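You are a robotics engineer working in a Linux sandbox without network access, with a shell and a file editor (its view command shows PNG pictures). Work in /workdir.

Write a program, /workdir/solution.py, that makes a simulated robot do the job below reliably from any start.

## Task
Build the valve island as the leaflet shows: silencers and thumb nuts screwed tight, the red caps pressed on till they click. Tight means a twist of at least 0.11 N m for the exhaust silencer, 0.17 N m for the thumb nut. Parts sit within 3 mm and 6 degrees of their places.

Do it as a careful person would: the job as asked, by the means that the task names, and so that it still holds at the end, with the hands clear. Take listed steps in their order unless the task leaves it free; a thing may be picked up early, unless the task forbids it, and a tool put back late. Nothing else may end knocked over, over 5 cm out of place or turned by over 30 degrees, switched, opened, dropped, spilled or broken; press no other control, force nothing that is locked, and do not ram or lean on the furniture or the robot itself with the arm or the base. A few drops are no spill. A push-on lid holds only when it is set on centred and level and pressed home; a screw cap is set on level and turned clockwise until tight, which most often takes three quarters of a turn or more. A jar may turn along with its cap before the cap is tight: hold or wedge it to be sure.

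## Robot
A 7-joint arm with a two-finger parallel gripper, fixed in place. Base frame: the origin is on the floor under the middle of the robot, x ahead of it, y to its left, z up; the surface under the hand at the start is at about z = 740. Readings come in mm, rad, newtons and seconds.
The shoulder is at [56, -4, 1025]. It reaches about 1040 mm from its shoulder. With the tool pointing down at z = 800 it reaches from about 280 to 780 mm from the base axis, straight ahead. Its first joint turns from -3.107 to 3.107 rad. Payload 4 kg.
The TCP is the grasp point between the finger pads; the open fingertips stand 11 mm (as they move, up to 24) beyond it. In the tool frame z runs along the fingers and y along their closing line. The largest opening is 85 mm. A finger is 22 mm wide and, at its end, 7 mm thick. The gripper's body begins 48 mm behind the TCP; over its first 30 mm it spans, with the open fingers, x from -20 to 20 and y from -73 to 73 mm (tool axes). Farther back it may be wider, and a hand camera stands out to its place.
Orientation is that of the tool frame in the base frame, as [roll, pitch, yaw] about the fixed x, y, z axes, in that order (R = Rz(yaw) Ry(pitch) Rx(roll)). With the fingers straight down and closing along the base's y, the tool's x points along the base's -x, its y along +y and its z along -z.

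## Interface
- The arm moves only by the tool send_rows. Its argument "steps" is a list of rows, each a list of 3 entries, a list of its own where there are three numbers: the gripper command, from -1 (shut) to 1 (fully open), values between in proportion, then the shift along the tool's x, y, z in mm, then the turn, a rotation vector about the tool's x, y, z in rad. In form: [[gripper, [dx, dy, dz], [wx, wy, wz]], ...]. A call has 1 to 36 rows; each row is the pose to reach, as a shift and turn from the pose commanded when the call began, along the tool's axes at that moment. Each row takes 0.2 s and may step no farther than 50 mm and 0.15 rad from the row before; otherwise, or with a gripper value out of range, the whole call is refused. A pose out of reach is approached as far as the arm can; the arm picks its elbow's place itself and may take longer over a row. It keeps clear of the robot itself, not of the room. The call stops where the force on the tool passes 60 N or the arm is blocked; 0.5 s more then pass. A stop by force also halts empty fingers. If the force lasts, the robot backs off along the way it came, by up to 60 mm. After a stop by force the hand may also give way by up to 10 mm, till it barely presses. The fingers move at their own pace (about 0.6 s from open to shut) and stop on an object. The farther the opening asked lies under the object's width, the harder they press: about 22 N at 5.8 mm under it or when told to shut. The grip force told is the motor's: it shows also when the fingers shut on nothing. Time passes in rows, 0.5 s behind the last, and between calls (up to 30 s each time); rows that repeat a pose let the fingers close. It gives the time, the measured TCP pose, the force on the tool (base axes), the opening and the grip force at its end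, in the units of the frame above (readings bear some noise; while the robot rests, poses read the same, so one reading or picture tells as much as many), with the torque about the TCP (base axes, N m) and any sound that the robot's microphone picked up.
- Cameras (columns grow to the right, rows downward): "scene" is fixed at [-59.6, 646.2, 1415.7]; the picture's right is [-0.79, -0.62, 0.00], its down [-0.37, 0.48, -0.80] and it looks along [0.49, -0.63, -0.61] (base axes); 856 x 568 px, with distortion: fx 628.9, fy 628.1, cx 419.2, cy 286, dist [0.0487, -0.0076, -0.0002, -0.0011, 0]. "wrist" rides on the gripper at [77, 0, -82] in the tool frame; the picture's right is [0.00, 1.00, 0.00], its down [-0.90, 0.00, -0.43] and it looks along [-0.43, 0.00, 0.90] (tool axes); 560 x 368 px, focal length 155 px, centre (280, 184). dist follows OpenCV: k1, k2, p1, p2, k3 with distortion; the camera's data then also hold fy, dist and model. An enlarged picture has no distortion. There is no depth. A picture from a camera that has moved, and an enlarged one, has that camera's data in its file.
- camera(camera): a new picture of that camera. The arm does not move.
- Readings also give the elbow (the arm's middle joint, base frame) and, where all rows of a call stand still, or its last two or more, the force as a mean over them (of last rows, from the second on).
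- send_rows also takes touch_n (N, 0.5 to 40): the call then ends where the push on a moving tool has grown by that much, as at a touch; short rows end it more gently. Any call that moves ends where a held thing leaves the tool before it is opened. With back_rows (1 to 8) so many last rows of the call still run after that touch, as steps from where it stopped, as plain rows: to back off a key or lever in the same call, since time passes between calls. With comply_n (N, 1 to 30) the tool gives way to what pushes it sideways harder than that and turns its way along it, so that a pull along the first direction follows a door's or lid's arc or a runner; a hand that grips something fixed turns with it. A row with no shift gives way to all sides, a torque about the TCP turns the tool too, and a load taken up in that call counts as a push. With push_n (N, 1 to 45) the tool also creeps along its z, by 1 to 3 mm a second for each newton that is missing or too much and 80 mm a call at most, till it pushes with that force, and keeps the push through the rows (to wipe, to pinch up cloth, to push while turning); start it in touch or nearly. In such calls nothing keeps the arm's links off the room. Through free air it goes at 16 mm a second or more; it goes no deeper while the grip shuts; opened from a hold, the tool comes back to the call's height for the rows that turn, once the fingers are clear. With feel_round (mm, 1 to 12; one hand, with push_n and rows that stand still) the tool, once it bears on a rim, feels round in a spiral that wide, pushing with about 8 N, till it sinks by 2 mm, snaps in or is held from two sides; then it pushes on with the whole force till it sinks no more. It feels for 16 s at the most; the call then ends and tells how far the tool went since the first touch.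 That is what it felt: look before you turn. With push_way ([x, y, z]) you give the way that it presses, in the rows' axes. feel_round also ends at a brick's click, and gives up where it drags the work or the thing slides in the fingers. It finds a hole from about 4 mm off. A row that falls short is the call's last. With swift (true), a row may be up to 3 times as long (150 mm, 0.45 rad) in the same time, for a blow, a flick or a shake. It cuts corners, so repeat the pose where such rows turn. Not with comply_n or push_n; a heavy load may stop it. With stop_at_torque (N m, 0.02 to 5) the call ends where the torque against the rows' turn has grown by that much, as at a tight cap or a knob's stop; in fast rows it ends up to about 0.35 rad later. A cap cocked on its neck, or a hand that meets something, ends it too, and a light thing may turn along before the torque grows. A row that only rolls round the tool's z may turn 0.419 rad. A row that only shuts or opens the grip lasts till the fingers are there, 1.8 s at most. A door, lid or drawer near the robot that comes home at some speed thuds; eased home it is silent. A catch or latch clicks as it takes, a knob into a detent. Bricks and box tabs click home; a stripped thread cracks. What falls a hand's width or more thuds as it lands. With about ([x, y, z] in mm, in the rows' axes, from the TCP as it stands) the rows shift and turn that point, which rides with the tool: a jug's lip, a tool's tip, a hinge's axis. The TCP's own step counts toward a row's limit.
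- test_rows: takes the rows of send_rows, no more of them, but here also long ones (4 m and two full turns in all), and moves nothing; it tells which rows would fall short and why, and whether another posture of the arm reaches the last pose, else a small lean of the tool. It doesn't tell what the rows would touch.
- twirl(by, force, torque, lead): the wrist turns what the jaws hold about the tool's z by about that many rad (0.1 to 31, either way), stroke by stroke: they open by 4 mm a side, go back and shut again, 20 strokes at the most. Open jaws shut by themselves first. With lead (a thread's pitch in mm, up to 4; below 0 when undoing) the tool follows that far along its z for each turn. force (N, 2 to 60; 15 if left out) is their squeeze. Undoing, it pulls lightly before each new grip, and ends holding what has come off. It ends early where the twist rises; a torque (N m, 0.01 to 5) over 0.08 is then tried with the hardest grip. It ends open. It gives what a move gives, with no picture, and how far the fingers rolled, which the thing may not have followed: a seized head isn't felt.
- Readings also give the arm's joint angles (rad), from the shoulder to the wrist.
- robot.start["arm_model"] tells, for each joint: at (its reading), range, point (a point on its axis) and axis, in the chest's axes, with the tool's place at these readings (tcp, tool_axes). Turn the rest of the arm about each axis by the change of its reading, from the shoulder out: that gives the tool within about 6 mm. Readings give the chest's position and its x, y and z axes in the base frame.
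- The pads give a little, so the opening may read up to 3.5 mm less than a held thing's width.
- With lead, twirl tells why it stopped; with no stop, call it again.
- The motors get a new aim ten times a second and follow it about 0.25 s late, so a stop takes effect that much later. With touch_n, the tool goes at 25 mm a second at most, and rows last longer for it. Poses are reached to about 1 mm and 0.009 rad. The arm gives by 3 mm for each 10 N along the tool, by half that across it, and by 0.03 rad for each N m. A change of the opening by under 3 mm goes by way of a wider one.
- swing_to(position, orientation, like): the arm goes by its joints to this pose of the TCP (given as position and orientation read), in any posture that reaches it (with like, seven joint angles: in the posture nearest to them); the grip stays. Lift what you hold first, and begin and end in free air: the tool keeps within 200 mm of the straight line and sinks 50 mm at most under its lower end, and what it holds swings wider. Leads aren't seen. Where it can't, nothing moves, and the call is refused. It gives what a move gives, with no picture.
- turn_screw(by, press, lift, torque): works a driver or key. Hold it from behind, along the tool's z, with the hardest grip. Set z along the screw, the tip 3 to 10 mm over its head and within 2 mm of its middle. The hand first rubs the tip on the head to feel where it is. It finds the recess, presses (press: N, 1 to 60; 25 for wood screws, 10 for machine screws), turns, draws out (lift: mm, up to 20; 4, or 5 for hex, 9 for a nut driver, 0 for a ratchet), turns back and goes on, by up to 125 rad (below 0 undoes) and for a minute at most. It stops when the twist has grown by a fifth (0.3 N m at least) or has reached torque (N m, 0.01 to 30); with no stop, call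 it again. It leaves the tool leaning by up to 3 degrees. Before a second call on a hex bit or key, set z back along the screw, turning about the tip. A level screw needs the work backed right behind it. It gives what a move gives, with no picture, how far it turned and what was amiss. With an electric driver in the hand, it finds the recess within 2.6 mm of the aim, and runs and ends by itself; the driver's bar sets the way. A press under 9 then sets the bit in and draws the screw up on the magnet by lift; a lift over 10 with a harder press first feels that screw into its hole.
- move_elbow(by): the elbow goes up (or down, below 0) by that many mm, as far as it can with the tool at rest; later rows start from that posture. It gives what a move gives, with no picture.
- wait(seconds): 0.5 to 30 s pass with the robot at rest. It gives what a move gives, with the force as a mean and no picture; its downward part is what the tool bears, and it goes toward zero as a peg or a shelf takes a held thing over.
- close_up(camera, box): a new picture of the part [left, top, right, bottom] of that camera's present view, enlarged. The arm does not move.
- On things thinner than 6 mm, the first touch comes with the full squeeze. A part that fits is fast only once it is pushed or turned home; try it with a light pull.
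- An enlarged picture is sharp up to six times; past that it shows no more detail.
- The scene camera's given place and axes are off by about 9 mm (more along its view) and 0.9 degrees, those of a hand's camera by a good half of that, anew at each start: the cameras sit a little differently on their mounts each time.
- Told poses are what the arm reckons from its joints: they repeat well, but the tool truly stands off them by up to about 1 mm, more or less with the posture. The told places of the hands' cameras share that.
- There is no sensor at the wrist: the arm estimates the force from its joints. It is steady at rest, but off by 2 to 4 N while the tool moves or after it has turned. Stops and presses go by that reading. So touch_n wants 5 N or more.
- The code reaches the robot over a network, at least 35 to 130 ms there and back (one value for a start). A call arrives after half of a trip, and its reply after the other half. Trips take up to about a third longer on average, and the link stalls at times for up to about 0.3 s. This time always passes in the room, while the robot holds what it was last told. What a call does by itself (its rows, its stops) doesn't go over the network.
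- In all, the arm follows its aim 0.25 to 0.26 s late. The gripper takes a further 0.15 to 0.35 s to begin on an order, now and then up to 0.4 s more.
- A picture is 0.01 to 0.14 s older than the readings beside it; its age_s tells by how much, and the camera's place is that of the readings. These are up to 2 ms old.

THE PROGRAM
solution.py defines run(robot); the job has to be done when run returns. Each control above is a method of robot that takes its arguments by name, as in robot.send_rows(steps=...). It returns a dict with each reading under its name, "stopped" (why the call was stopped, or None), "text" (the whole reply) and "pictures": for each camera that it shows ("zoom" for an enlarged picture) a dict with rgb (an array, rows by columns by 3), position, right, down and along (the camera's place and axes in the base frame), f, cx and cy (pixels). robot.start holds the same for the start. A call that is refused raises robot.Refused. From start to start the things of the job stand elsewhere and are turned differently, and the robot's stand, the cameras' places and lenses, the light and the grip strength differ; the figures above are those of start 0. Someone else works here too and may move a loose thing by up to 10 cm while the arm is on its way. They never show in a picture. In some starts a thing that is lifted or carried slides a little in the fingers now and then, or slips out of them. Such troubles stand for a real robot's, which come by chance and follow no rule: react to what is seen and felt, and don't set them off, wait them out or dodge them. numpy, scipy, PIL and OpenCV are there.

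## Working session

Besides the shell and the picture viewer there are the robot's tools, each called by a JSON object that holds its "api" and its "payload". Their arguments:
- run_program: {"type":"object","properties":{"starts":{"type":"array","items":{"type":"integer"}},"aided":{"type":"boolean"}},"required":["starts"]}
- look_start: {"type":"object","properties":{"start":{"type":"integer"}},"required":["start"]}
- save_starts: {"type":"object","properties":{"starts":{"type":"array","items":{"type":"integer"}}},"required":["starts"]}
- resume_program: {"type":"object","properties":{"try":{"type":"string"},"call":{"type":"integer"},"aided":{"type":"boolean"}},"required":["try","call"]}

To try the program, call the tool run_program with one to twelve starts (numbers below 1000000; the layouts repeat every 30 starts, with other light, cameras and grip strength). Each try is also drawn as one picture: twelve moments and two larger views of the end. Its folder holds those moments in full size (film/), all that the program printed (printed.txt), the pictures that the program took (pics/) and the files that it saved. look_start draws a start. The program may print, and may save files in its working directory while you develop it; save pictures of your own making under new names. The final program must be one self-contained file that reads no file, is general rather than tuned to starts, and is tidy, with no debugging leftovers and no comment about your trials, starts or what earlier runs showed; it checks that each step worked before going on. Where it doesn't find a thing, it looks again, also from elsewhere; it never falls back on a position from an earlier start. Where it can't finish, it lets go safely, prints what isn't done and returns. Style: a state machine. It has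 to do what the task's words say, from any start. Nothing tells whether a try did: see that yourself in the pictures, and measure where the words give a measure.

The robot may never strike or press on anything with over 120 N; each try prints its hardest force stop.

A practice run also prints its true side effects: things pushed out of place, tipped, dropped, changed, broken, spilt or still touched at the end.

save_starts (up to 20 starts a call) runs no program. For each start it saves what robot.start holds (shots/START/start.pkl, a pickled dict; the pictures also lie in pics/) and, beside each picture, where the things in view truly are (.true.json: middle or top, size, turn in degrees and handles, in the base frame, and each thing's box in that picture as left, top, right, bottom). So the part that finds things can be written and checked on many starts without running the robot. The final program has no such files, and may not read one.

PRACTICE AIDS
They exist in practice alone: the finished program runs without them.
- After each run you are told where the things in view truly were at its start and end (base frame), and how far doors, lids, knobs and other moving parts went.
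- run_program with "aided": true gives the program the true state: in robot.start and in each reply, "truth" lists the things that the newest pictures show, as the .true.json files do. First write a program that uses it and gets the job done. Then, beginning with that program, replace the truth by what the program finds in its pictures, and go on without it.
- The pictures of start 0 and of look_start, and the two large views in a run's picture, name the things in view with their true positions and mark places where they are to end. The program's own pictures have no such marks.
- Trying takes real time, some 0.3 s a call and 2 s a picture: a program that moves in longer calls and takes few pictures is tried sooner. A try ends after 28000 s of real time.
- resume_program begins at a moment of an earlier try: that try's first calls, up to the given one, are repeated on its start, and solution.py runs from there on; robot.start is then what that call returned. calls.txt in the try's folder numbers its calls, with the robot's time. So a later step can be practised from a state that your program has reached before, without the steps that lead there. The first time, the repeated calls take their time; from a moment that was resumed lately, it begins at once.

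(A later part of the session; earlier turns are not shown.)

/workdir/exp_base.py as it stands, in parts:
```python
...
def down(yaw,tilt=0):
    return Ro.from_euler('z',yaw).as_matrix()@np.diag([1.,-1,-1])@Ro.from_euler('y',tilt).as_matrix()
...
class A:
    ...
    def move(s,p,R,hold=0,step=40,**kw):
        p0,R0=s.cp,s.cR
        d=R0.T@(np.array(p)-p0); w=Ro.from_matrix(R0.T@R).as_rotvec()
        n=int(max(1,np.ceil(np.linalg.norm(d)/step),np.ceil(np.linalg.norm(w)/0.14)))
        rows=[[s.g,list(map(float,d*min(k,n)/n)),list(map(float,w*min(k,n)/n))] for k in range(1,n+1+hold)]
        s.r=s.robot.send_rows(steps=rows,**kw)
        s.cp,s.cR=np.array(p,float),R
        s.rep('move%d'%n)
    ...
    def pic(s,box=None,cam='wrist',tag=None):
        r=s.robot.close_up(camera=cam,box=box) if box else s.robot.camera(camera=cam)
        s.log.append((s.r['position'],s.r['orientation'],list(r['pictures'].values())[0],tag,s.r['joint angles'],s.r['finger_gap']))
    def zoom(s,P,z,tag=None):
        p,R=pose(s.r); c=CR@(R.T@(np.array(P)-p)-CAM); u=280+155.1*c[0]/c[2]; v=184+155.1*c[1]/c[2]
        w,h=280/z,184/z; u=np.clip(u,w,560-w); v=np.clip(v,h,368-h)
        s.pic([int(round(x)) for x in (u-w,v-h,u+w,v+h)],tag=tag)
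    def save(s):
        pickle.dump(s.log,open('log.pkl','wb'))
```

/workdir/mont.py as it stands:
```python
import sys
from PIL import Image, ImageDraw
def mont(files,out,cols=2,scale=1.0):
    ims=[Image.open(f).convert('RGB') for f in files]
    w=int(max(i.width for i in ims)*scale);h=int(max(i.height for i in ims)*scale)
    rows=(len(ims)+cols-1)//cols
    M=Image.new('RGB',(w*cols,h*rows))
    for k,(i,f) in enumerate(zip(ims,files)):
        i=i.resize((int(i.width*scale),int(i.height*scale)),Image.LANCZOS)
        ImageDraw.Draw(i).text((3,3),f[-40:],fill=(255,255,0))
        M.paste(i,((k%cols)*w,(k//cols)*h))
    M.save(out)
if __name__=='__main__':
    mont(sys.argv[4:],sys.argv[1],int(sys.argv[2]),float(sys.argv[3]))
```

View /workdir/tmp/a.png

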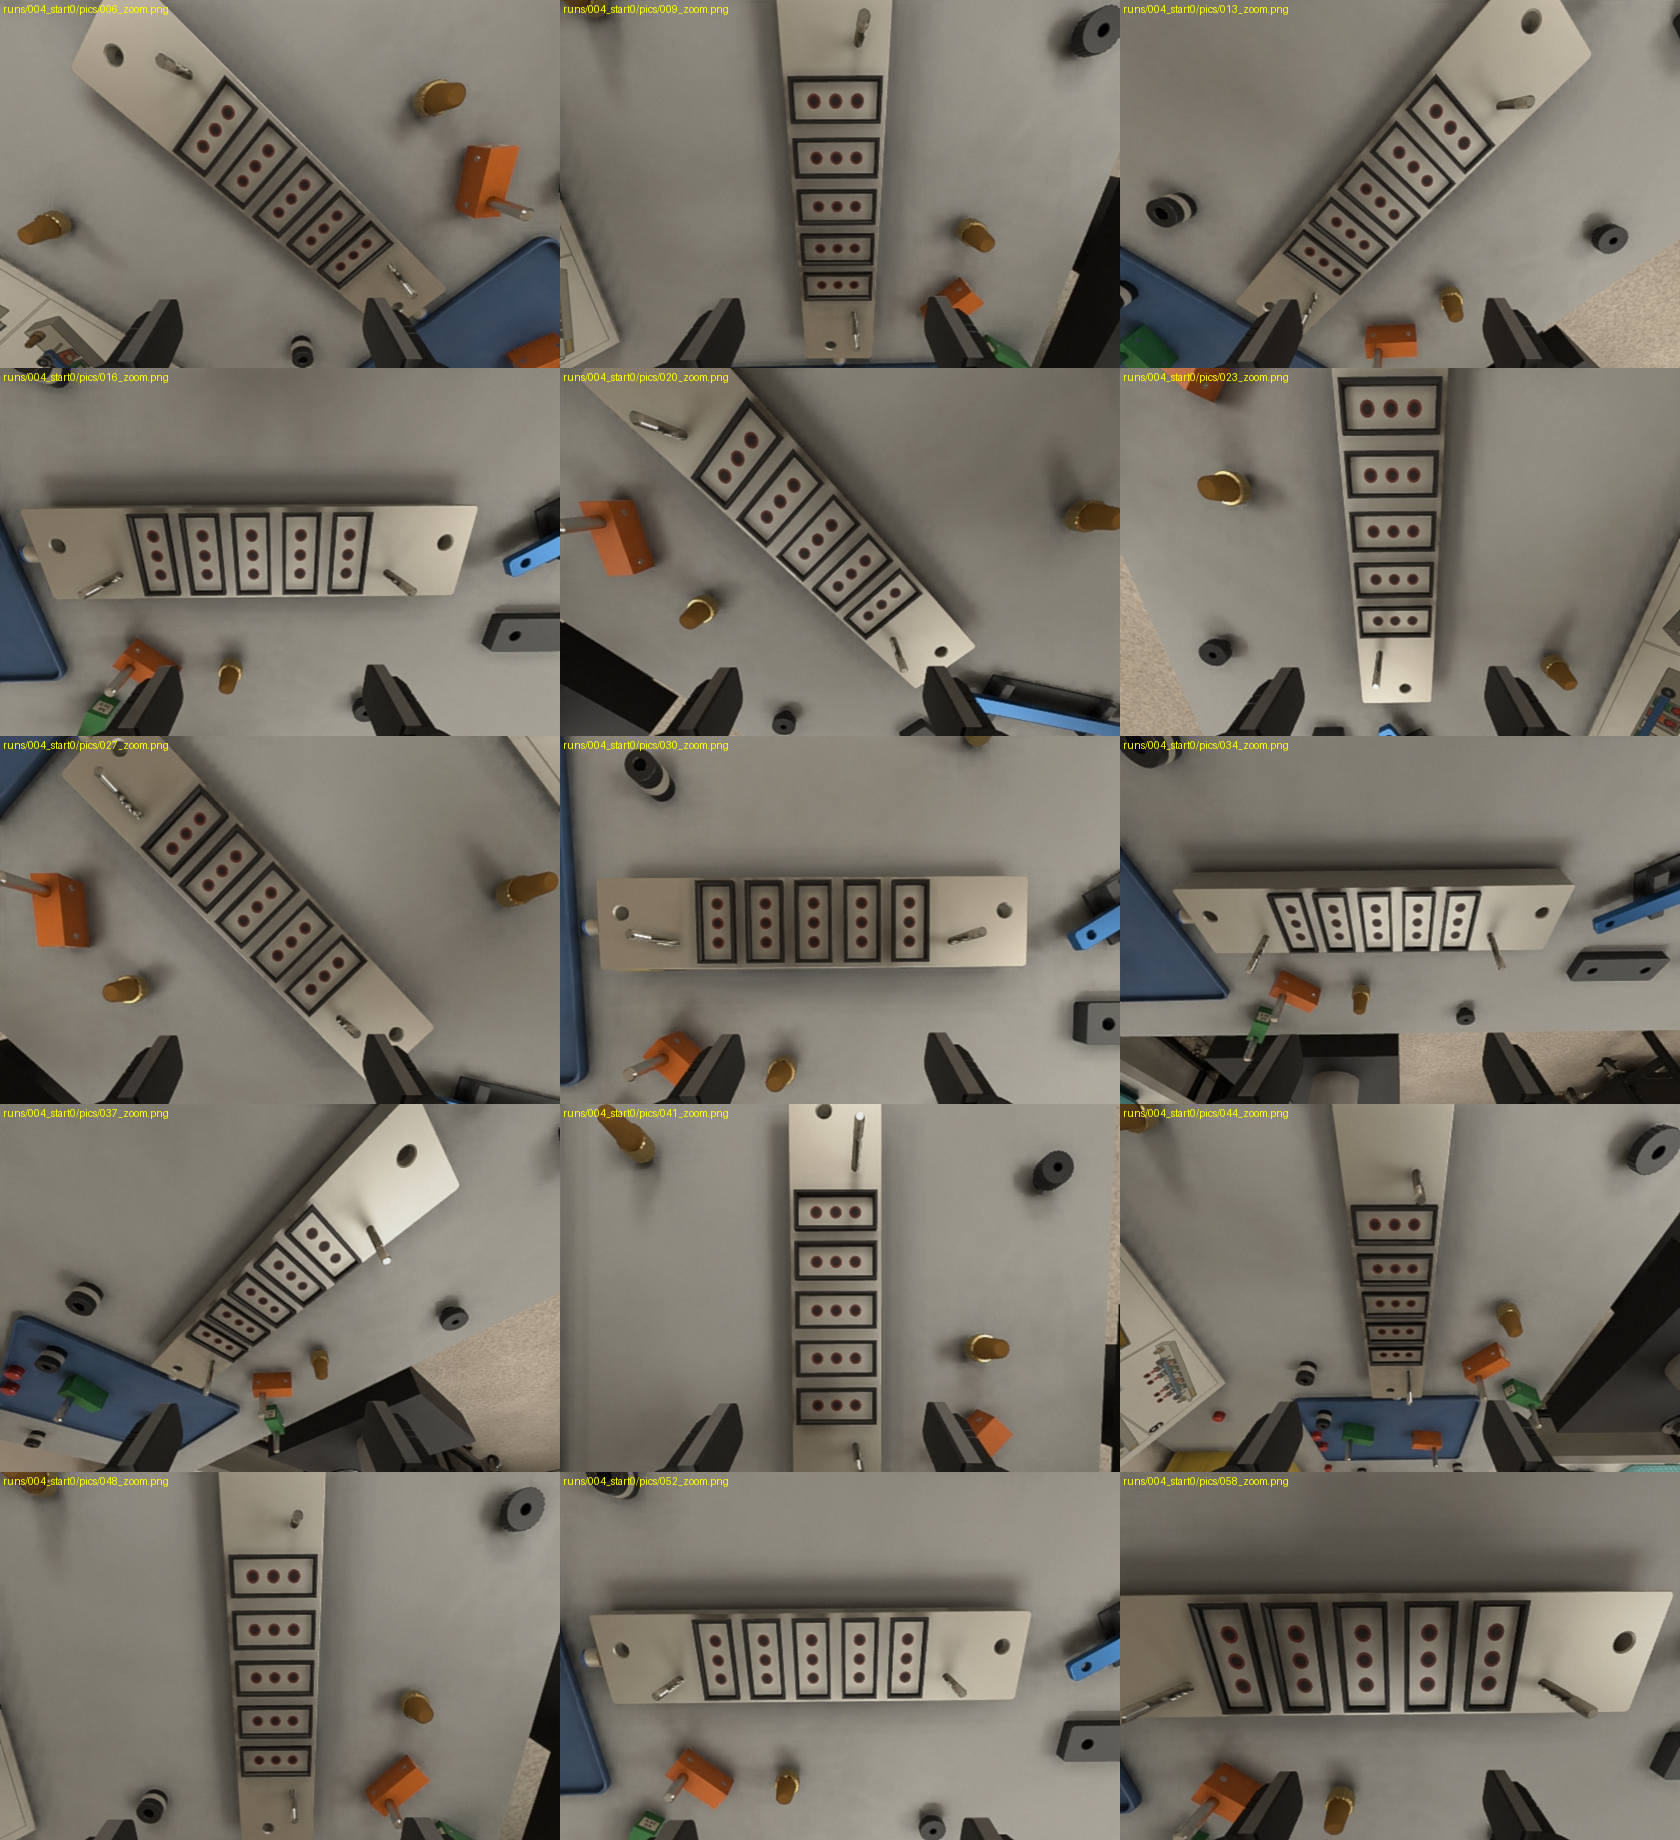

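```bash
cd /workdir; cat > tmp/ba.py <<'EOF'
import json,pickle,numpy as np,cv2,sys
from scipy.spatial.transform import Rotation as Ro
from scipy.optimize import least_squares
np.set_printoptions(precision=3,suppress=True,linewidth=200)
L=pickle.load(open('runs/004_start0/log.pkl','rb'))
CAM=np.array([76.9,0,-80.85])
def rings(rgb):
    g=rgb.astype(np.float32)[...,1]
    bg=cv2.morphologyEx(g,cv2.MORPH_CLOSE,cv2.getStructuringElement(cv2.MORPH_ELLIPSE,(25,25)))
    d=1-g/bg
    n,lab,st,ce=cv2.connectedComponentsWithStats((d>0.33).astype(np.uint8))
    out=[]
    for i in range(1,n):
        x,y,w,h,a=st[i]
        if not 20<a<400 or x<3 or y<3: continue
        m=(lab[y-2:y+h+2,x-2:x+w+2]==i)
        px=rgb[y-2:y+h+2,x-2:x+w+2][m].astype(float).mean(0)
        ys,xs=np.nonzero(m); ev=np.linalg.eigvalsh(np.cov(xs,ys))
        if a<0.93*4*np.pi*np.sqrt(ev[0]*ev[1]) or ev[1]>5*ev[0] or px[0]<1.3*px[1] or px[0]>2.1*px[1]: continue
        m=cv2.dilate(m.astype(np.uint8),np.ones((3,3)))>0
        dd=d[y-2:y+h+2,x-2:x+w+2]; W=np.clip((dd-.15)/.35,0,1)*m
        ys,xs=np.mgrid[y-2:y-2+W.shape[0],x-2:x-2+W.shape[1]]
        out.append(((W*xs).sum()/W.sum()+.5,(W*ys).sum()/W.sum()+.5))
    return np.array(out)
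obs=[]
for p,o,w,t,*_ in L:
    R=Ro.from_euler('xyz',o).as_matrix(); p=np.array(p)
    uv=rings(w['rgb']); Rc=np.array([w['right'],w['down'],w['along']]).T
    d=np.c_[(uv-[w['cx'],w['cy']])/w['f'],np.ones(len(uv))]@Rc.T
    P=w['position']+d*((770-w['position'][2])/d[:,2])[:,None]
    keep=(abs(P[:,0]-466)<30)&(abs(P[:,1]+128)<95); P=P[keep]; uv=uv[keep]
    print(len(uv),P.mean(0),'bias',w['position']-R@CAM-p)
    if len(uv)!=15: continue
    o=np.argsort(P[:,1]).reshape(5,3); o=np.array([k[np.argsort(P[k,0])] for k in o]).ravel()
    obs.append((w,Rc,uv[o]))
def res(x,free=False):
    a,b=x[10:12]
    G=np.array([[j*b,i*a,0] for i in range(-2,3) for j in(-1,0,1)])@Ro.from_euler('z',x[9]).as_matrix().T+x[6:9]
    out=[]
    for k,(w,Rc,uv) in enumerate(obs):
        R=Rc@Ro.from_rotvec(x[3:6]).as_matrix(); t=w['position']+Rc@x[:3]
        if free: t=t+x[13+6*k:16+6*k]; R=Ro.from_rotvec(x[16+6*k:19+6*k]).as_matrix()@R
        c=(G-t)@R
        out.append((c[:,:2]/c[:,2:]*w['f']*x[12]+[w['cx'],w['cy']]-uv).ravel())
    if free: out.append((x[13:].reshape(-1,6)/[.5,.5,.5,.001,.001,.001]).ravel()*0.08)
    return np.concatenate(out)
x0=np.r_[np.zeros(6),466,-128,770,0,35,13,1]
s=least_squares(res,x0,x_scale='jac'); print(s.x,s.fun.std()); print(s.fun.reshape(-1,15,2).mean(1).T, s.fun.reshape(-1,15,2).std(1).T)
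s=least_squares(res,np.r_[s.x,np.zeros(6*len(obs))],args=(True,),x_scale='jac'); np.set_printoptions(precision=4);print(s.x[:13],s.fun.std()); print(s.x[13:].reshape(-1,6))
pickle.dump(s.x,open('tmp/ba0.pkl','wb'))
EOF
python3 tmp/ba.py
```

```text
15 [ 469.257 -115.444  770.   ] bias [ 0.573 -0.261 -0.004]
15 [ 469.655 -111.933  770.   ] bias [ 0.668 -0.243 -0.08 ]
15 [ 467.724 -109.523  770.   ] bias [ 0.496 -0.064 -0.45 ]
12 [ 467.562 -100.478  770.   ] bias [ 0.461 -0.137 -0.103]
13 [ 463.11  -100.578  770.   ] bias [ 0.699  0.288 -0.404]
12 [461.424 -97.289 770.   ] bias [ 0.437  0.1   -0.05 ]
15 [ 461.96  -110.756  770.   ] bias [ 0.591 -0.078 -0.272]
15 [ 464.733 -108.889  770.   ] bias [ 0.568  0.271 -0.432]Traceback (most recent call last):
  File "/workdir/tmp/ba.py", line 29, in <module>
    d=np.c_[(uv-[w['cx'],w['cy']])/w['f'],np.ones(len(uv))]@Rc.T
             ~~^~~~~~~~~~~~~~~~~~
ValueError: operands could not be broadcast together with shapes (0,) (2,) 
```

```bash
cd /workdir; sed -i 's/px\[0\]<1.3\*px\[1\]/px[0]<1.12*px[1]/; s/abs(P\[:,1\]+128)<95/abs(P[:,1]+110)<90/; s/466,-128,770/466,-110,770/' tmp/ba.py; python3 tmp/ba.py
```

```text
15 [ 469.257 -115.444  770.   ] bias [ 0.573 -0.261 -0.004]
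15 [ 469.655 -111.933  770.   ] bias [ 0.668 -0.243 -0.08 ]
15 [ 467.724 -109.523  770.   ] bias [ 0.496 -0.064 -0.45 ]
15 [ 464.276 -108.891  770.   ] bias [ 0.461 -0.137 -0.103]
15 [ 462.147 -110.887  770.   ] bias [ 0.699  0.288 -0.404]
15 [ 461.525 -114.049  770.   ] bias [ 0.437  0.1   -0.05 ]
15 [ 461.96  -110.756  770.   ] bias [ 0.591 -0.078 -0.272]
15 [ 464.733 -108.889  770.   ] bias [ 0.568  0.271 -0.432]
15 [ 464.133 -108.419  770.   ] bias [0.787 0.183 0.179]
15 [ 467.918 -108.673  770.   ] bias [ 0.878 -0.253 -0.214]
15 [ 469.509 -112.182  770.   ] bias [ 0.557  0.063 -0.156]
15 [ 469.904 -111.126  770.   ] bias [ 0.559  0.014 -0.021]
15 [ 470.296 -111.588  770.   ] bias [ 0.68   0.423 -0.141]
15 [ 464.655 -108.106  770.   ] bias [0.678 0.176 0.058]
15 [ 464.504 -109.584  770.   ] bias [ 0.478  0.076 -0.242]
[   2.728    1.307   -9.65    -0.001    0.007    0.003  465.556 -112.286  770.54     0.006   35.142   14.052    0.997] 0.15278669520455998
[[ 0.197  0.03  -0.124 -0.011 -0.167  0.112  0.212  0.1    0.022  0.212 -0.124 -0.061 -0.039 -0.127 -0.156]
 [-0.003 -0.044  0.149 -0.353  0.205  0.032 -0.053  0.009  0.036  0.178  0.064 -0.213 -0.222  0.212 -0.009]] [[0.074 0.016 0.026 0.031 0.034 0.062 0.041 0.036 0.043 0.038 0.076 0.039 0.026 0.032 0.035]
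 [0.048 0.029 0.034 0.035 0.026 0.038 0.041 0.054 0.071 0.07  0.049 0.05  0.114 0.029 0.042]]
[   2.7964    0.8723   -9.2618   -0.0015    0.0058    0.006   465.6345 -112.3948  770.2738    0.0026   35.0129   14.0013    1.0001] 0.03011551021606638
[[ 0.0014  0.1181 -0.193  -0.0001  0.0001  0.    ]
 [ 0.0069  0.0155 -0.0224 -0.0002 -0.0001 -0.    ]
 [-0.0016  0.0832  0.1718  0.0001 -0.0001 -0.0001]
 [ 0.2194 -0.014   0.0167 -0.     -0.0001  0.0001]
 [-0.1745 -0.0559  0.0737 -0.0001  0.0001 -0.0001]
 [ 0.0903  0.0102 -0.1428 -0.0007  0.0001 -0.0002]
 [ 0.0508 -0.07    0.0604 -0.0007  0.      0.0001]
 [-0.118  -0.0676  0.0583 -0.0003  0.0001  0.0003]
 [ 0.0441 -0.0209 -0.0574 -0.0003 -0.     -0.0003]
 [-0.1602 -0.0214  0.028  -0.0004 -0.     -0.0001]
 [ 0.0868 -0.0006  0.0787  0.0006 -0.0002  0.0006]
 [ 0.0581  0.1072 -0.3027 -0.001  -0.     -0.0002]
 [ 0.0121 -0.2704  0.1777 -0.0003 -0.0001 -0.0001]
 [-0.0457  0.0909 -0.0356 -0.0001  0.      0.0001]
 [-0.0698  0.0956  0.0886 -0.0001 -0.0001 -0.0001]]
```

```bash
cd /workdir; cat exp_base.py > solution.py; cat >> solution.py <<'EOF'
def run(robot):
    a=A(robot)
    def look(P,yaw,tilt,dist,z,tag):
        R=down(yaw,tilt); d=R@np.array([-.42,0,.907]); P=np.array(P,float)
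        c=P-d*dist; t=c-R@CAM
        if t[2]<835: print('low',tag,t); c=P-d*(dist+(835-t[2])/-d[2]); t=c-R@CAM
        a.move(t,R,hold=2); a.zoom(P,z,tag)
    T=[('block',(392,-499,754),4),('holder',(372,-365,746),3),('nut',(322,-232,749),6),('sil',(368,-78,761),6),('valve',(355,-7,771),4),('coil',(582,14,752),6),('cap',(611,202,750),6),('port1',(475,28,770),5),('stud1',(452,-8,790),5),('pocket',(465.6,-112.4,770),5),('stud2',(452,-216,790),5),('bar',(508,-410,760),2),('barend',(455,-322,760),6)]
    for tag,P,z in T:
        az=np.arctan2(P[1],P[0]-60)
        for yaw,tilt in ((-1.5,0.4),(-1.5,-.55),(0.3,0),(1.6,-.55)):
            if tag in('nut','sil','valve','holder','block') and abs(yaw)<1: yaw=az
            elif tag in ('nut','sil','valve','holder','block'): yaw=az+np.sign(yaw)*1.5
            look(P,yaw,tilt,170,z,tag)
    a.pic(cam='scene')
    a.save()
EOF
```

```text
(no output)
```

{"api": "run_program", "payload": {"starts": [0]}}

```text
start 0: the program ran to its end; ended at 188 s after 105 calls; force stops 0; side effects: none; picture: runs/005_start0/film.png
truly, at the start (base frame, mm): green air valve middle [286.0, 63.0, 771.0], turned 58.0 degrees; solenoid coil middle [583.0, 130.0, 756.0], turned 28.0 degrees; green air valve middle [533.0, 179.0, 775.0], turned -114.0 degrees; solenoid coil middle [552.0, 409.0, 752.0], turned -54.0 degrees; orange air valve middle [412.0, 207.0, 775.0], turned 79.0 degrees; solenoid coil middle [582.0, 14.0, 752.0], turned 86.0 degrees; orange air valve middle [355.0, -7.0, 771.0], turned -43.0 degrees; solenoid coil middle [326.0, 382.0, 752.0], turned -115.0 degrees; blanking block middle [392.0, -499.0, 754.0], turned 6.0 degrees; clamp bar middle [508.0, -410.0, 760.0], turned -59.0 degrees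; coil cap middle [611.0, 202.0, 750.0], turned -82.0 degrees; coil cap middle [610.0, 249.0, 750.0], turned 105.0 degrees; coil cap middle [759.0, 137.0, 746.0], turned 176.0 degrees; coil cap middle [627.0, 383.0, 746.0], turned -83.0 degrees; exhaust silencer middle [618.0, -243.0, 761.0], turned -159.0 degrees; thumb nut middle [482.0, -617.0, 749.0], turned -120.0 degrees
truly, at the end (base frame, mm): green air valve middle [286.0, 63.0, 771.0], turned 58.0 degrees; solenoid coil middle [583.0, 130.0, 756.0], turned 28.0 degrees; green air valve middle [534.0, 179.0, 775.0], turned -119.0 degrees; solenoid coil middle [552.0, 409.0, 752.0], turned -54.0 degrees; orange air valve middle [412.0, 207.0, 775.0], turned 79.0 degrees; solenoid coil middle [582.0, 14.0, 752.0], turned 86.0 degrees; orange air valve middle [355.0, -7.0, 771.0], turned -43.0 degrees; solenoid coil middle [326.0, 382.0, 752.0], turned -115.0 degrees; blanking block middle [392.0, -499.0, 754.0], turned 6.0 degrees; clamp bar middle [508.0, -410.0, 760.0], turned -59.0 degrees; coil cap middle [611.0, 202.0, 750.0], turned -82.0 degrees; coil cap middle [610.0, 249.0, 750.0], turned 105.0 degrees; coil cap middle [759.0, 137.0, 746.0], turned 176.0 degrees; coil cap middle [627.0, 383.0, 746.0], turned -83.0 degrees; exhaust silencer middle [618.0, -243.0, 761.0], turned -159.0 degrees; thumb nut middle [482.0, -617.0, 749.0], turned -120.0 degrees
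 [ 0.0011 -0.0013 -0.0008] None [-1.227, 1.199, -1.248, 1.543, 0.595, 1.258, -1.522] 136.5 [3.1, 0.0, -2.9] 85.1 0.0
move14 err [ 0.35 -0.35  0.21] [-0.0034 -0.0011  0.002 ] None [-1.04, 1.133, -1.489, 1.876, 1.171, 1.374, -0.475] 140.3 [2.6, -0.6, -2.7] 85.1 0.1
move10 err [ 0.68 -0.07  0.18] [-0.0009 -0.0048 -0.0001] None [-0.529, 1.122, -1.306, 1.948, 1.389, 1.709, 0.29] 143.3 [1.6, -1.1, -1.9] 85.1 0.2
move23 err [-0.42 -0.48  0.17] [ 0.0002 -0.0033 -0.0006] None [-0.878, 0.826, -1.124, 1.991, 1.269, 1.237, -2.388] 148.9 [2.3, 1.1, -2.4] 85.1 0.1
move7 err [-0.47 -0.4  -0.02] [-0.0036 -0.0051  0.0011] None [-1.316, 1.299, -1.384, 1.295, 0.714, 1.553, -1.401] 151.4 [1.7, -0.7, -3.1] 85.1 0.1
move14 err [ 0.45 -0.25  0.61] [-0.0031  0.0011 -0.001 ] None [-1.239, 1.246, -1.642, 1.759, 1.239, 1.58, -0.234] 155.2 [2.5, -0.1, -2.3] 85.1 0.1
move10 err [ 0.08 -0.67  0.28] [-0.001   0.0003 -0.0002] None [-0.829, 1.094, -1.375, 2.002, 1.471, 1.695, 0.511] 158.2 [0.5, -0.1, -1.5] 85.1 0.0
low bar [ 505.619  -376.4248  825.2317]
move23 err [-0.44  0.05 -0.1 ] [-0.0009 -0.0015  0.0016] None [-1.147, 1.154, -1.272, 1.585, 1.536, 1.405, -1.901] 163.8 [1.9, 0.4, -2.4] 85.1 0.0
low bar [ 510.3684 -443.3975  825.3233]
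move7 err [-1.4 12.8 -0.2] [-0.1444 -0.0137  0.0013] None [-0.909, 1.454, -1.377, 0.07, 1.1, 1.986, -0.728] 166.5 [1.6, -0.5, -1.8] 85.1 0.1
low bar [ 502.6501 -411.6549  833.19  ]
move14 err [-1.45 13.11 -6.9 ] [-0.1422 -0.0126  0.0021] None [-1.229, 1.29, -1.438, 1.34, 1.41, 1.51, 0.209] 170.3 [3.0, -0.1, -1.7] 85.1 0.1
low bar [ 507.0224 -376.5329  825.3233]
move10 err [ -1.4  11.7 -14.3] [-0.1427 -0.0151 -0.0045] None [-0.984, 1.21, -1.204, 1.772, 1.81, 1.604, 0.827] 173.3 [1.6, -0.4, -0.3] 85.1 0.1
low barend [ 452.619  -288.4248  825.2317]
move23 err [ -1.34  11.15 -24.5 ] [-0.1403 -0.0145 -0.0035] None [-1.059, 1.271, -1.398, 1.995, 1.728, 1.696, -2.412] 178.9 [2.4, -0.9, -2.6] 85.1 0.2
low barend [ 457.3684 -355.3975  825.3233]
move7 err [ -1.6  12.  -13. ] [-0.1433 -0.0153 -0.0006] None [-1.299, 1.491, -1.651, 1.052, 1.143, 1.789, -1.325] 181.3 [2.6, 0.2, -2.9] 85.1 0.0
low barend [ 449.6501 -323.6549  833.19  ]
move14 err [ -1.35  11.81 -20.3 ] [-0.1416 -0.0142 -0.003 ] None [-1.299, 1.365, -1.595, 1.719, 1.497, 1.611, -0.124] 185.2 [3.8, -0.6, -2.2] 85.1 0.0
low barend [ 454.0224 -288.5329  825.3233]
move10 err [ -1.1  10.7 -26.6] [-0.1428 -0.0107 -0.001 ] None [-0.885, 1.192, -1.204, 2.028, 1.724, 1.688, 0.508] 188.2 [1.6, 0.1, -0.9] 85.1 0.1
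```

```bash
cd /workdir; F=($(ls runs/005_start0/pics/*zoom.png)); python3 mont.py tmp/a.png 4 0.85 ${F[@]:8:20}; python3 mont.py tmp/b.png 4 0.85 ${F[@]:28:24};  python3 mont.py tmp/c.png 4 0.85 ${F[@]:0:8}
```

```text
(no output)
```

View /workdir/tmp/a.png

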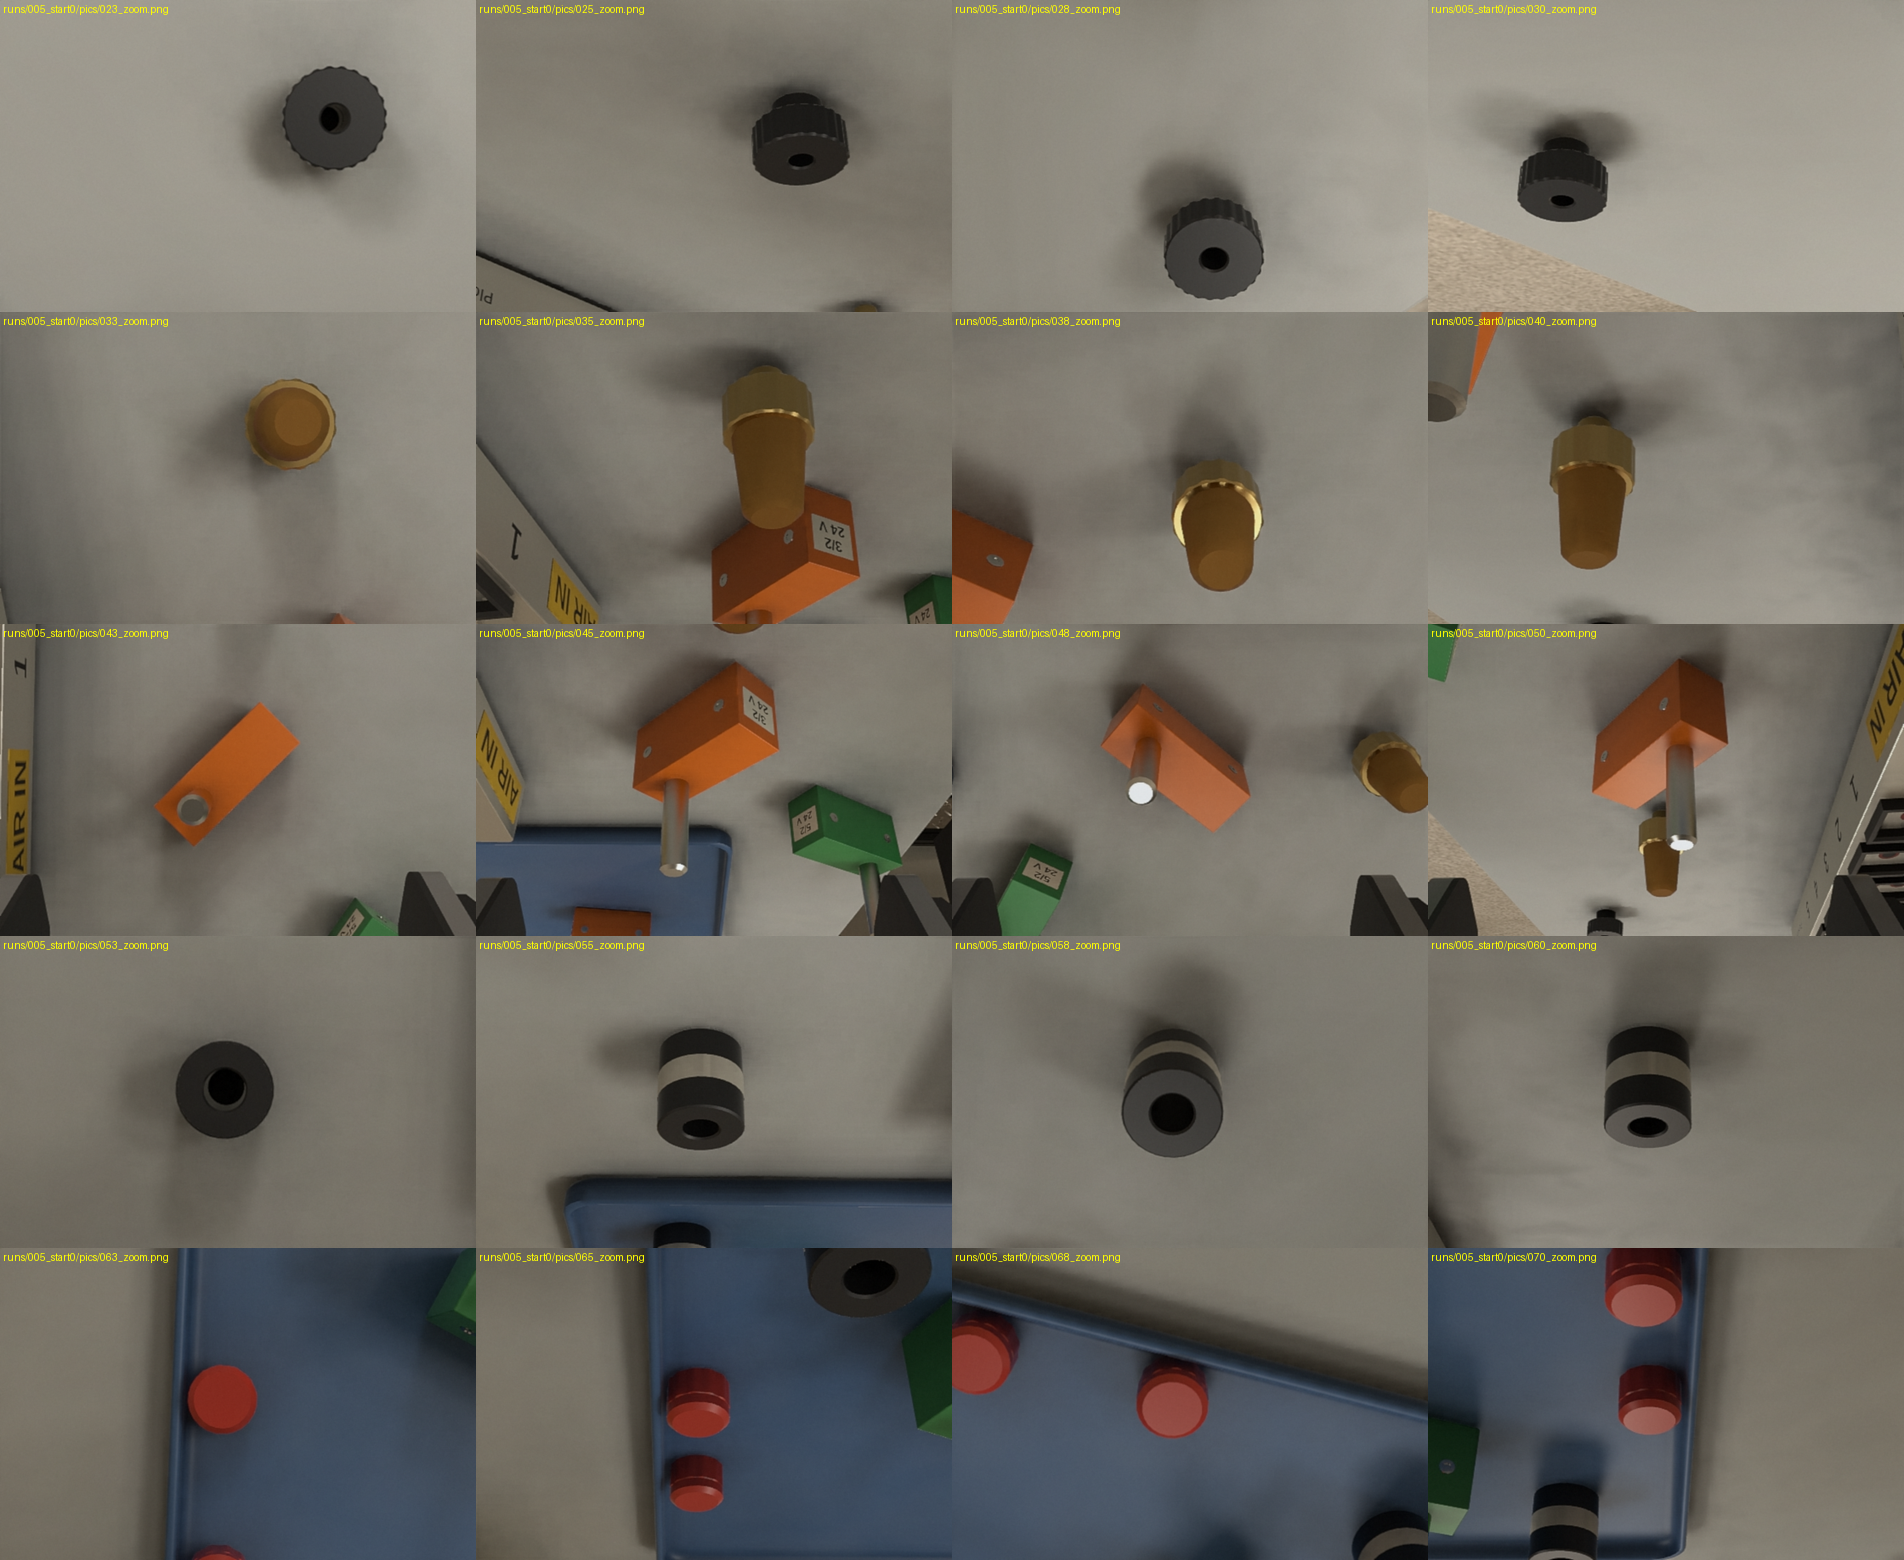

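View /workdir/tmp/b.png

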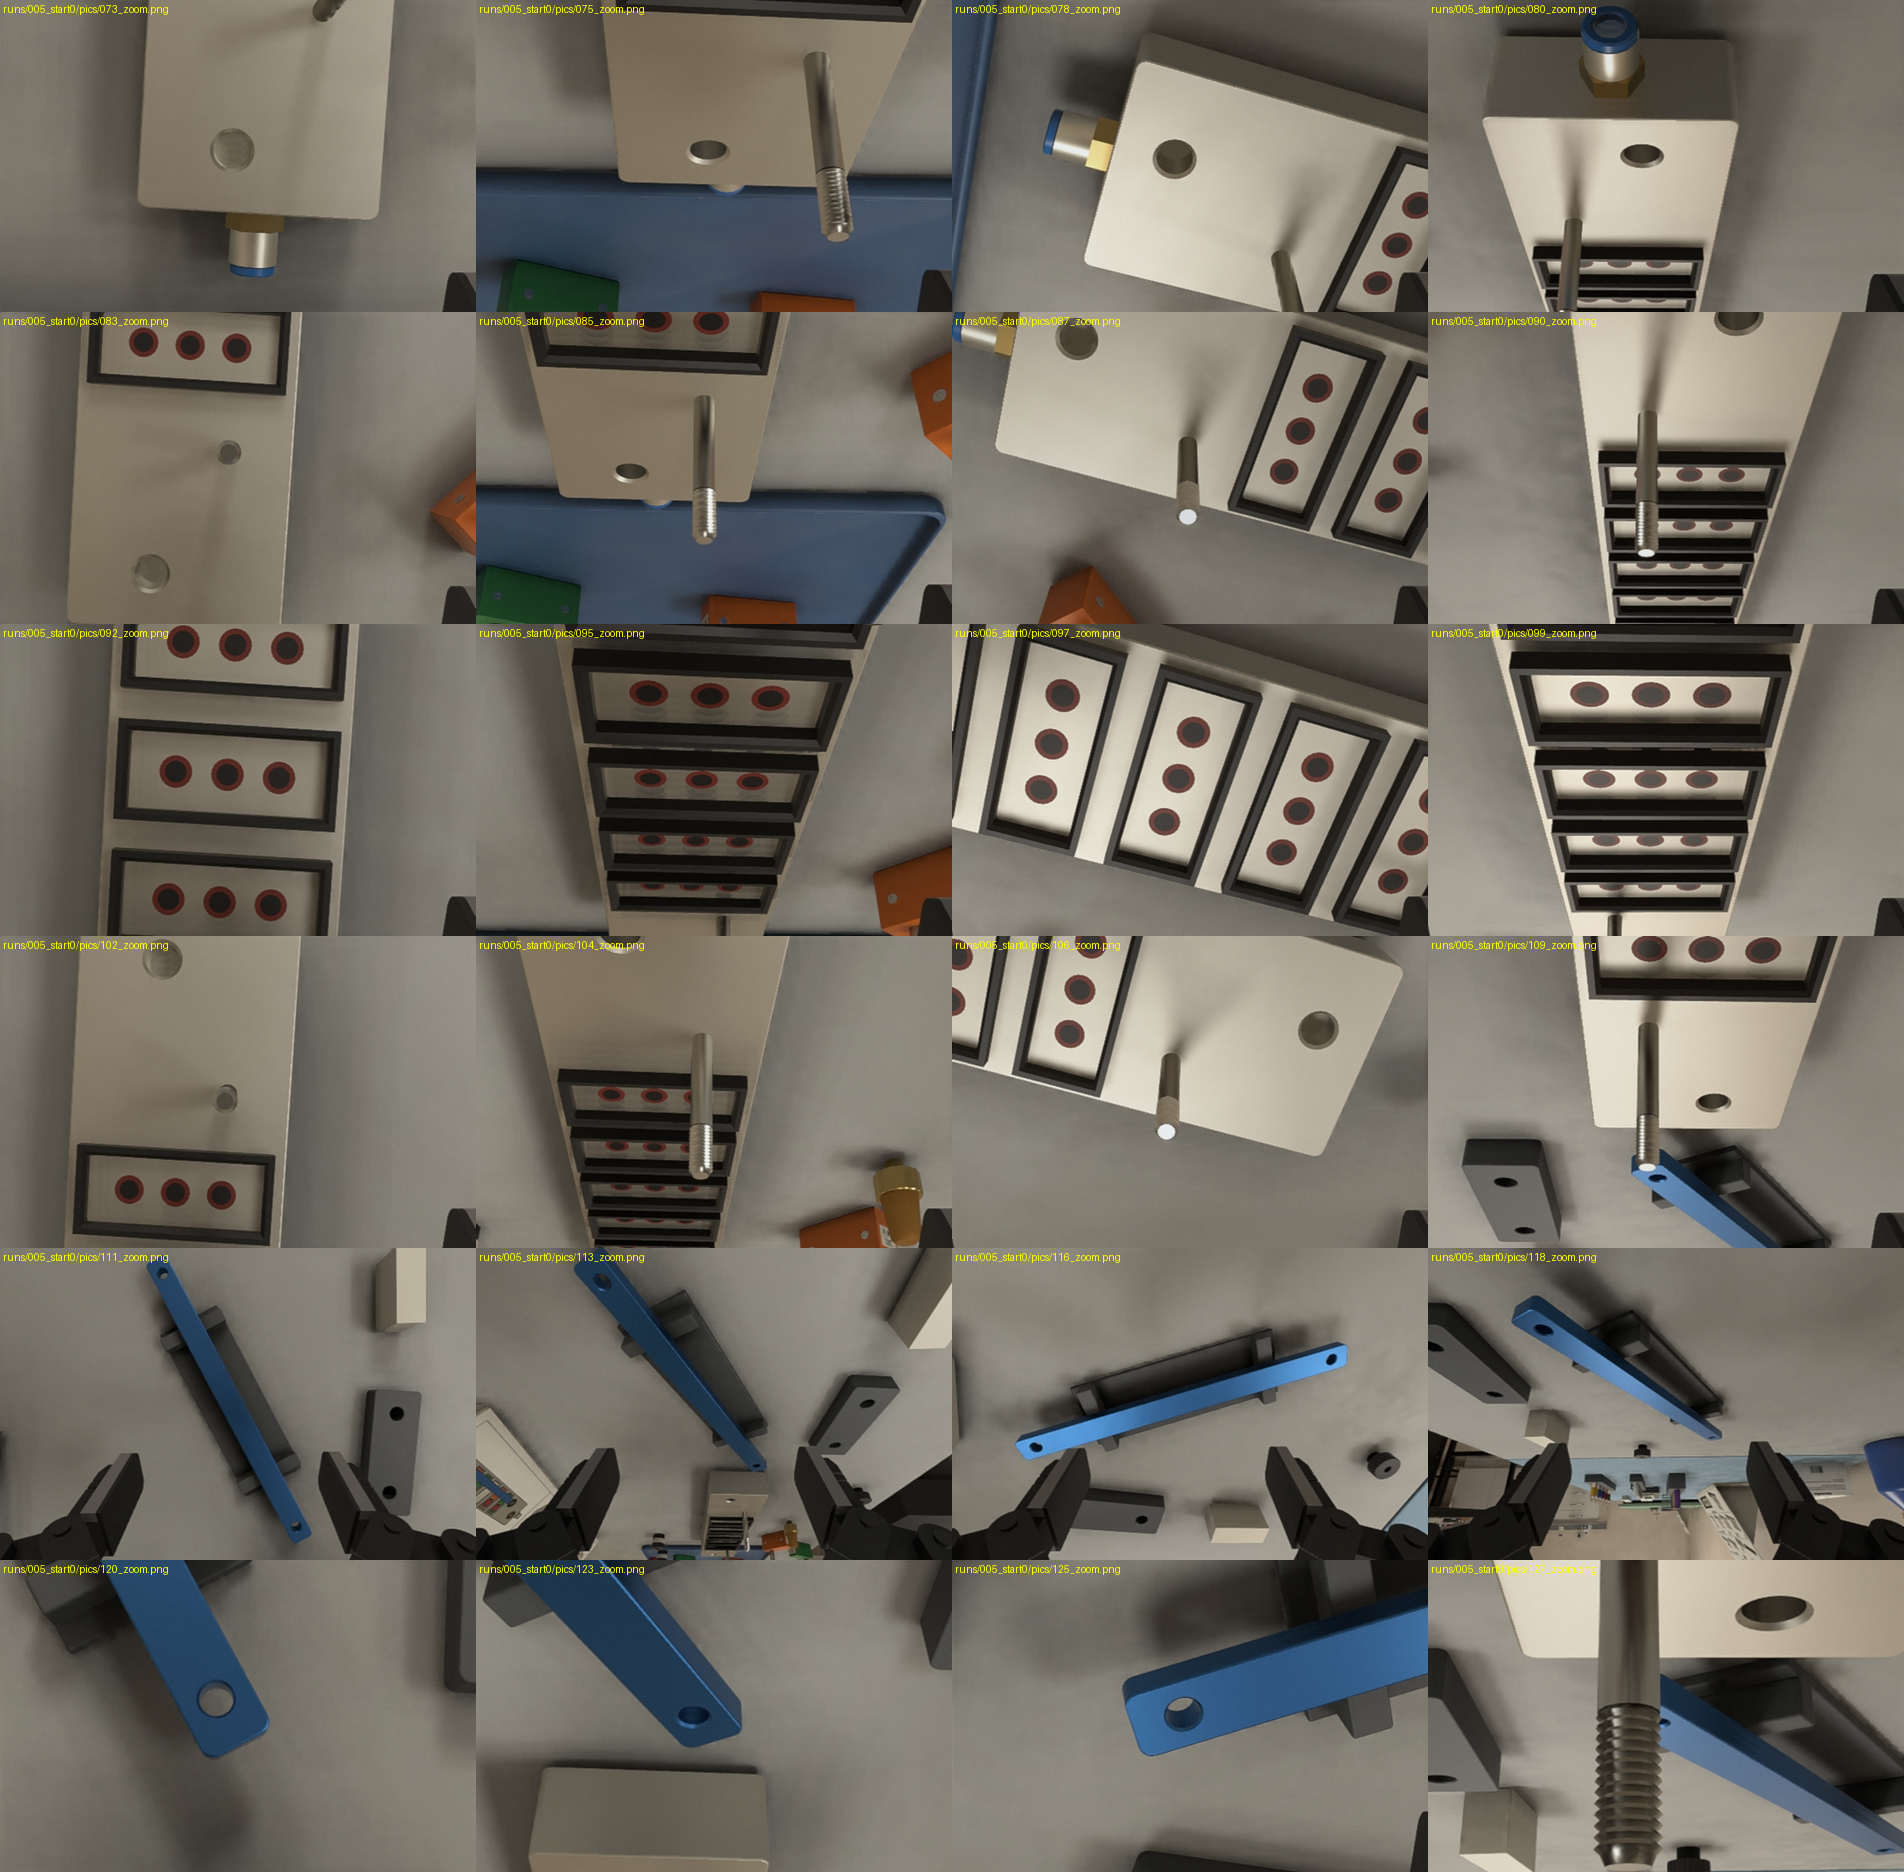

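```bash
cd /workdir; cat > tmp/meas.py <<'EOF'
import pickle,numpy as np,cv2
from scipy.spatial.transform import Rotation as Ro
np.set_printoptions(precision=2,suppress=True,linewidth=200)
X=pickle.load(open('tmp/ba0.pkl','rb'))
L=pickle.load(open('runs/005_start0/log.pkl','rb'))
class V:
    def __init__(s,w,X=X):
        Rc=np.array([w['right'],w['down'],w['along']]).T
        s.R=Rc@Ro.from_rotvec(X[3:6]).as_matrix(); s.t=w['position']+Rc@X[:3]; s.f=w['f']; s.c=np.array([w['cx'],w['cy']])-.5; s.rgb=w['rgb']
    def proj(s,P):
        c=(P-s.t)@s.R; return c[...,:2]/c[...,2:]*s.f+s.c
    def hit(s,uv,z):
        d=np.r_[(np.array(uv)-s.c)/s.f,1]@s.R.T; return s.t+d*(z-s.t[2])/d[2]
    def rect(s,O,ex,ey,xr,yr,res=8,grid=5,gain=1.3):
        xs=np.arange(xr[0],xr[1],1/res); ys=np.arange(yr[1],yr[0],-1/res)
        P=np.array(O)+xs[None,:,None]*np.array(ex)+ys[:,None,None]*np.array(ey)
        uv=s.proj(P).astype(np.float32); im=cv2.remap(s.rgb,uv[...,0],uv[...,1],cv2.INTER_CUBIC)
        im=np.clip(255*(im/255.)**.7*gain/1.3,0,255).astype(np.uint8); ov=im.copy()
        for x in range(int(np.ceil(xr[0]/grid))*grid,xr[1],grid):
            u=int(round((x-xr[0])*res)); cv2.line(ov,(u,0),(u,9999),(0,255,255),1); cv2.putText(im,str(x),(u+1,10),0,.33,(255,255,0))
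        for y in range(int(np.ceil(yr[0]/grid))*grid,yr[1],grid):
            u=int(round((yr[1]-y)*res)); cv2.line(ov,(0,u),(9999,u),(0,255,255),1); cv2.putText(im,str(y),(1,u-1),0,.33,(255,255,0))
        return cv2.addWeighted(im,.75,ov,.25,0)
views={}
for l in L[:-1]: views.setdefault(l[3],[]).append(V(l[2]))
def save(ims,f,cols=3):
    h=max(i.shape[0] for i in ims);w=max(i.shape[1] for i in ims); M=np.zeros((h*((len(ims)+cols-1)//cols),w*cols,3),np.uint8)
    for k,i in enumerate(ims): M[k//cols*h:k//cols*h+i.shape[0],k%cols*w:k%cols*w+i.shape[1]]=i
    cv2.imwrite(f,M[...,::-1])
# manifold frame: x from the AIR IN end to the far end, y to the back
MO=np.array([X[6],X[7],X[8]]); a=X[9]-np.pi/2; EX=np.array([np.cos(a),np.sin(a),0]); EY=np.array([-np.sin(a),np.cos(a),0]); EZ=np.array([0,0,1.])
if __name__=='__main__':
    ims=[views['port1'][0].rect(MO,EX,EY,(-175,-95),(-35,35)),views['port1'][2].rect(MO,EX,EY,(-175,-95),(-35,35)),views['stud2'][2].rect(MO,EX,EY,(80,160),(-35,35)),
     views['pocket'][0].rect(MO,EX,EY,(-40,40),(-35,35)),views['pocket'][2].rect(MO,EX,EY,(-40,40),(-35,35)),views['pocket'][2].rect(MO+[0,0,5],EX,EY,(-40,40),(-35,35)),
     views['stud1'][0].rect(MO+[0,0,48],EX,EY,(-140,-60),(-35,35)),views['stud1'][1].rect(MO-104*EX,EY,EZ,(-40,40),(-10,60)),views['stud2'][3].rect(MO+104*EX,EY,EZ,(-40,40),(-10,60))]
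    save(ims,'tmp/a.png')
EOF
python3 tmp/meas.py
```

```text
(no output)
```

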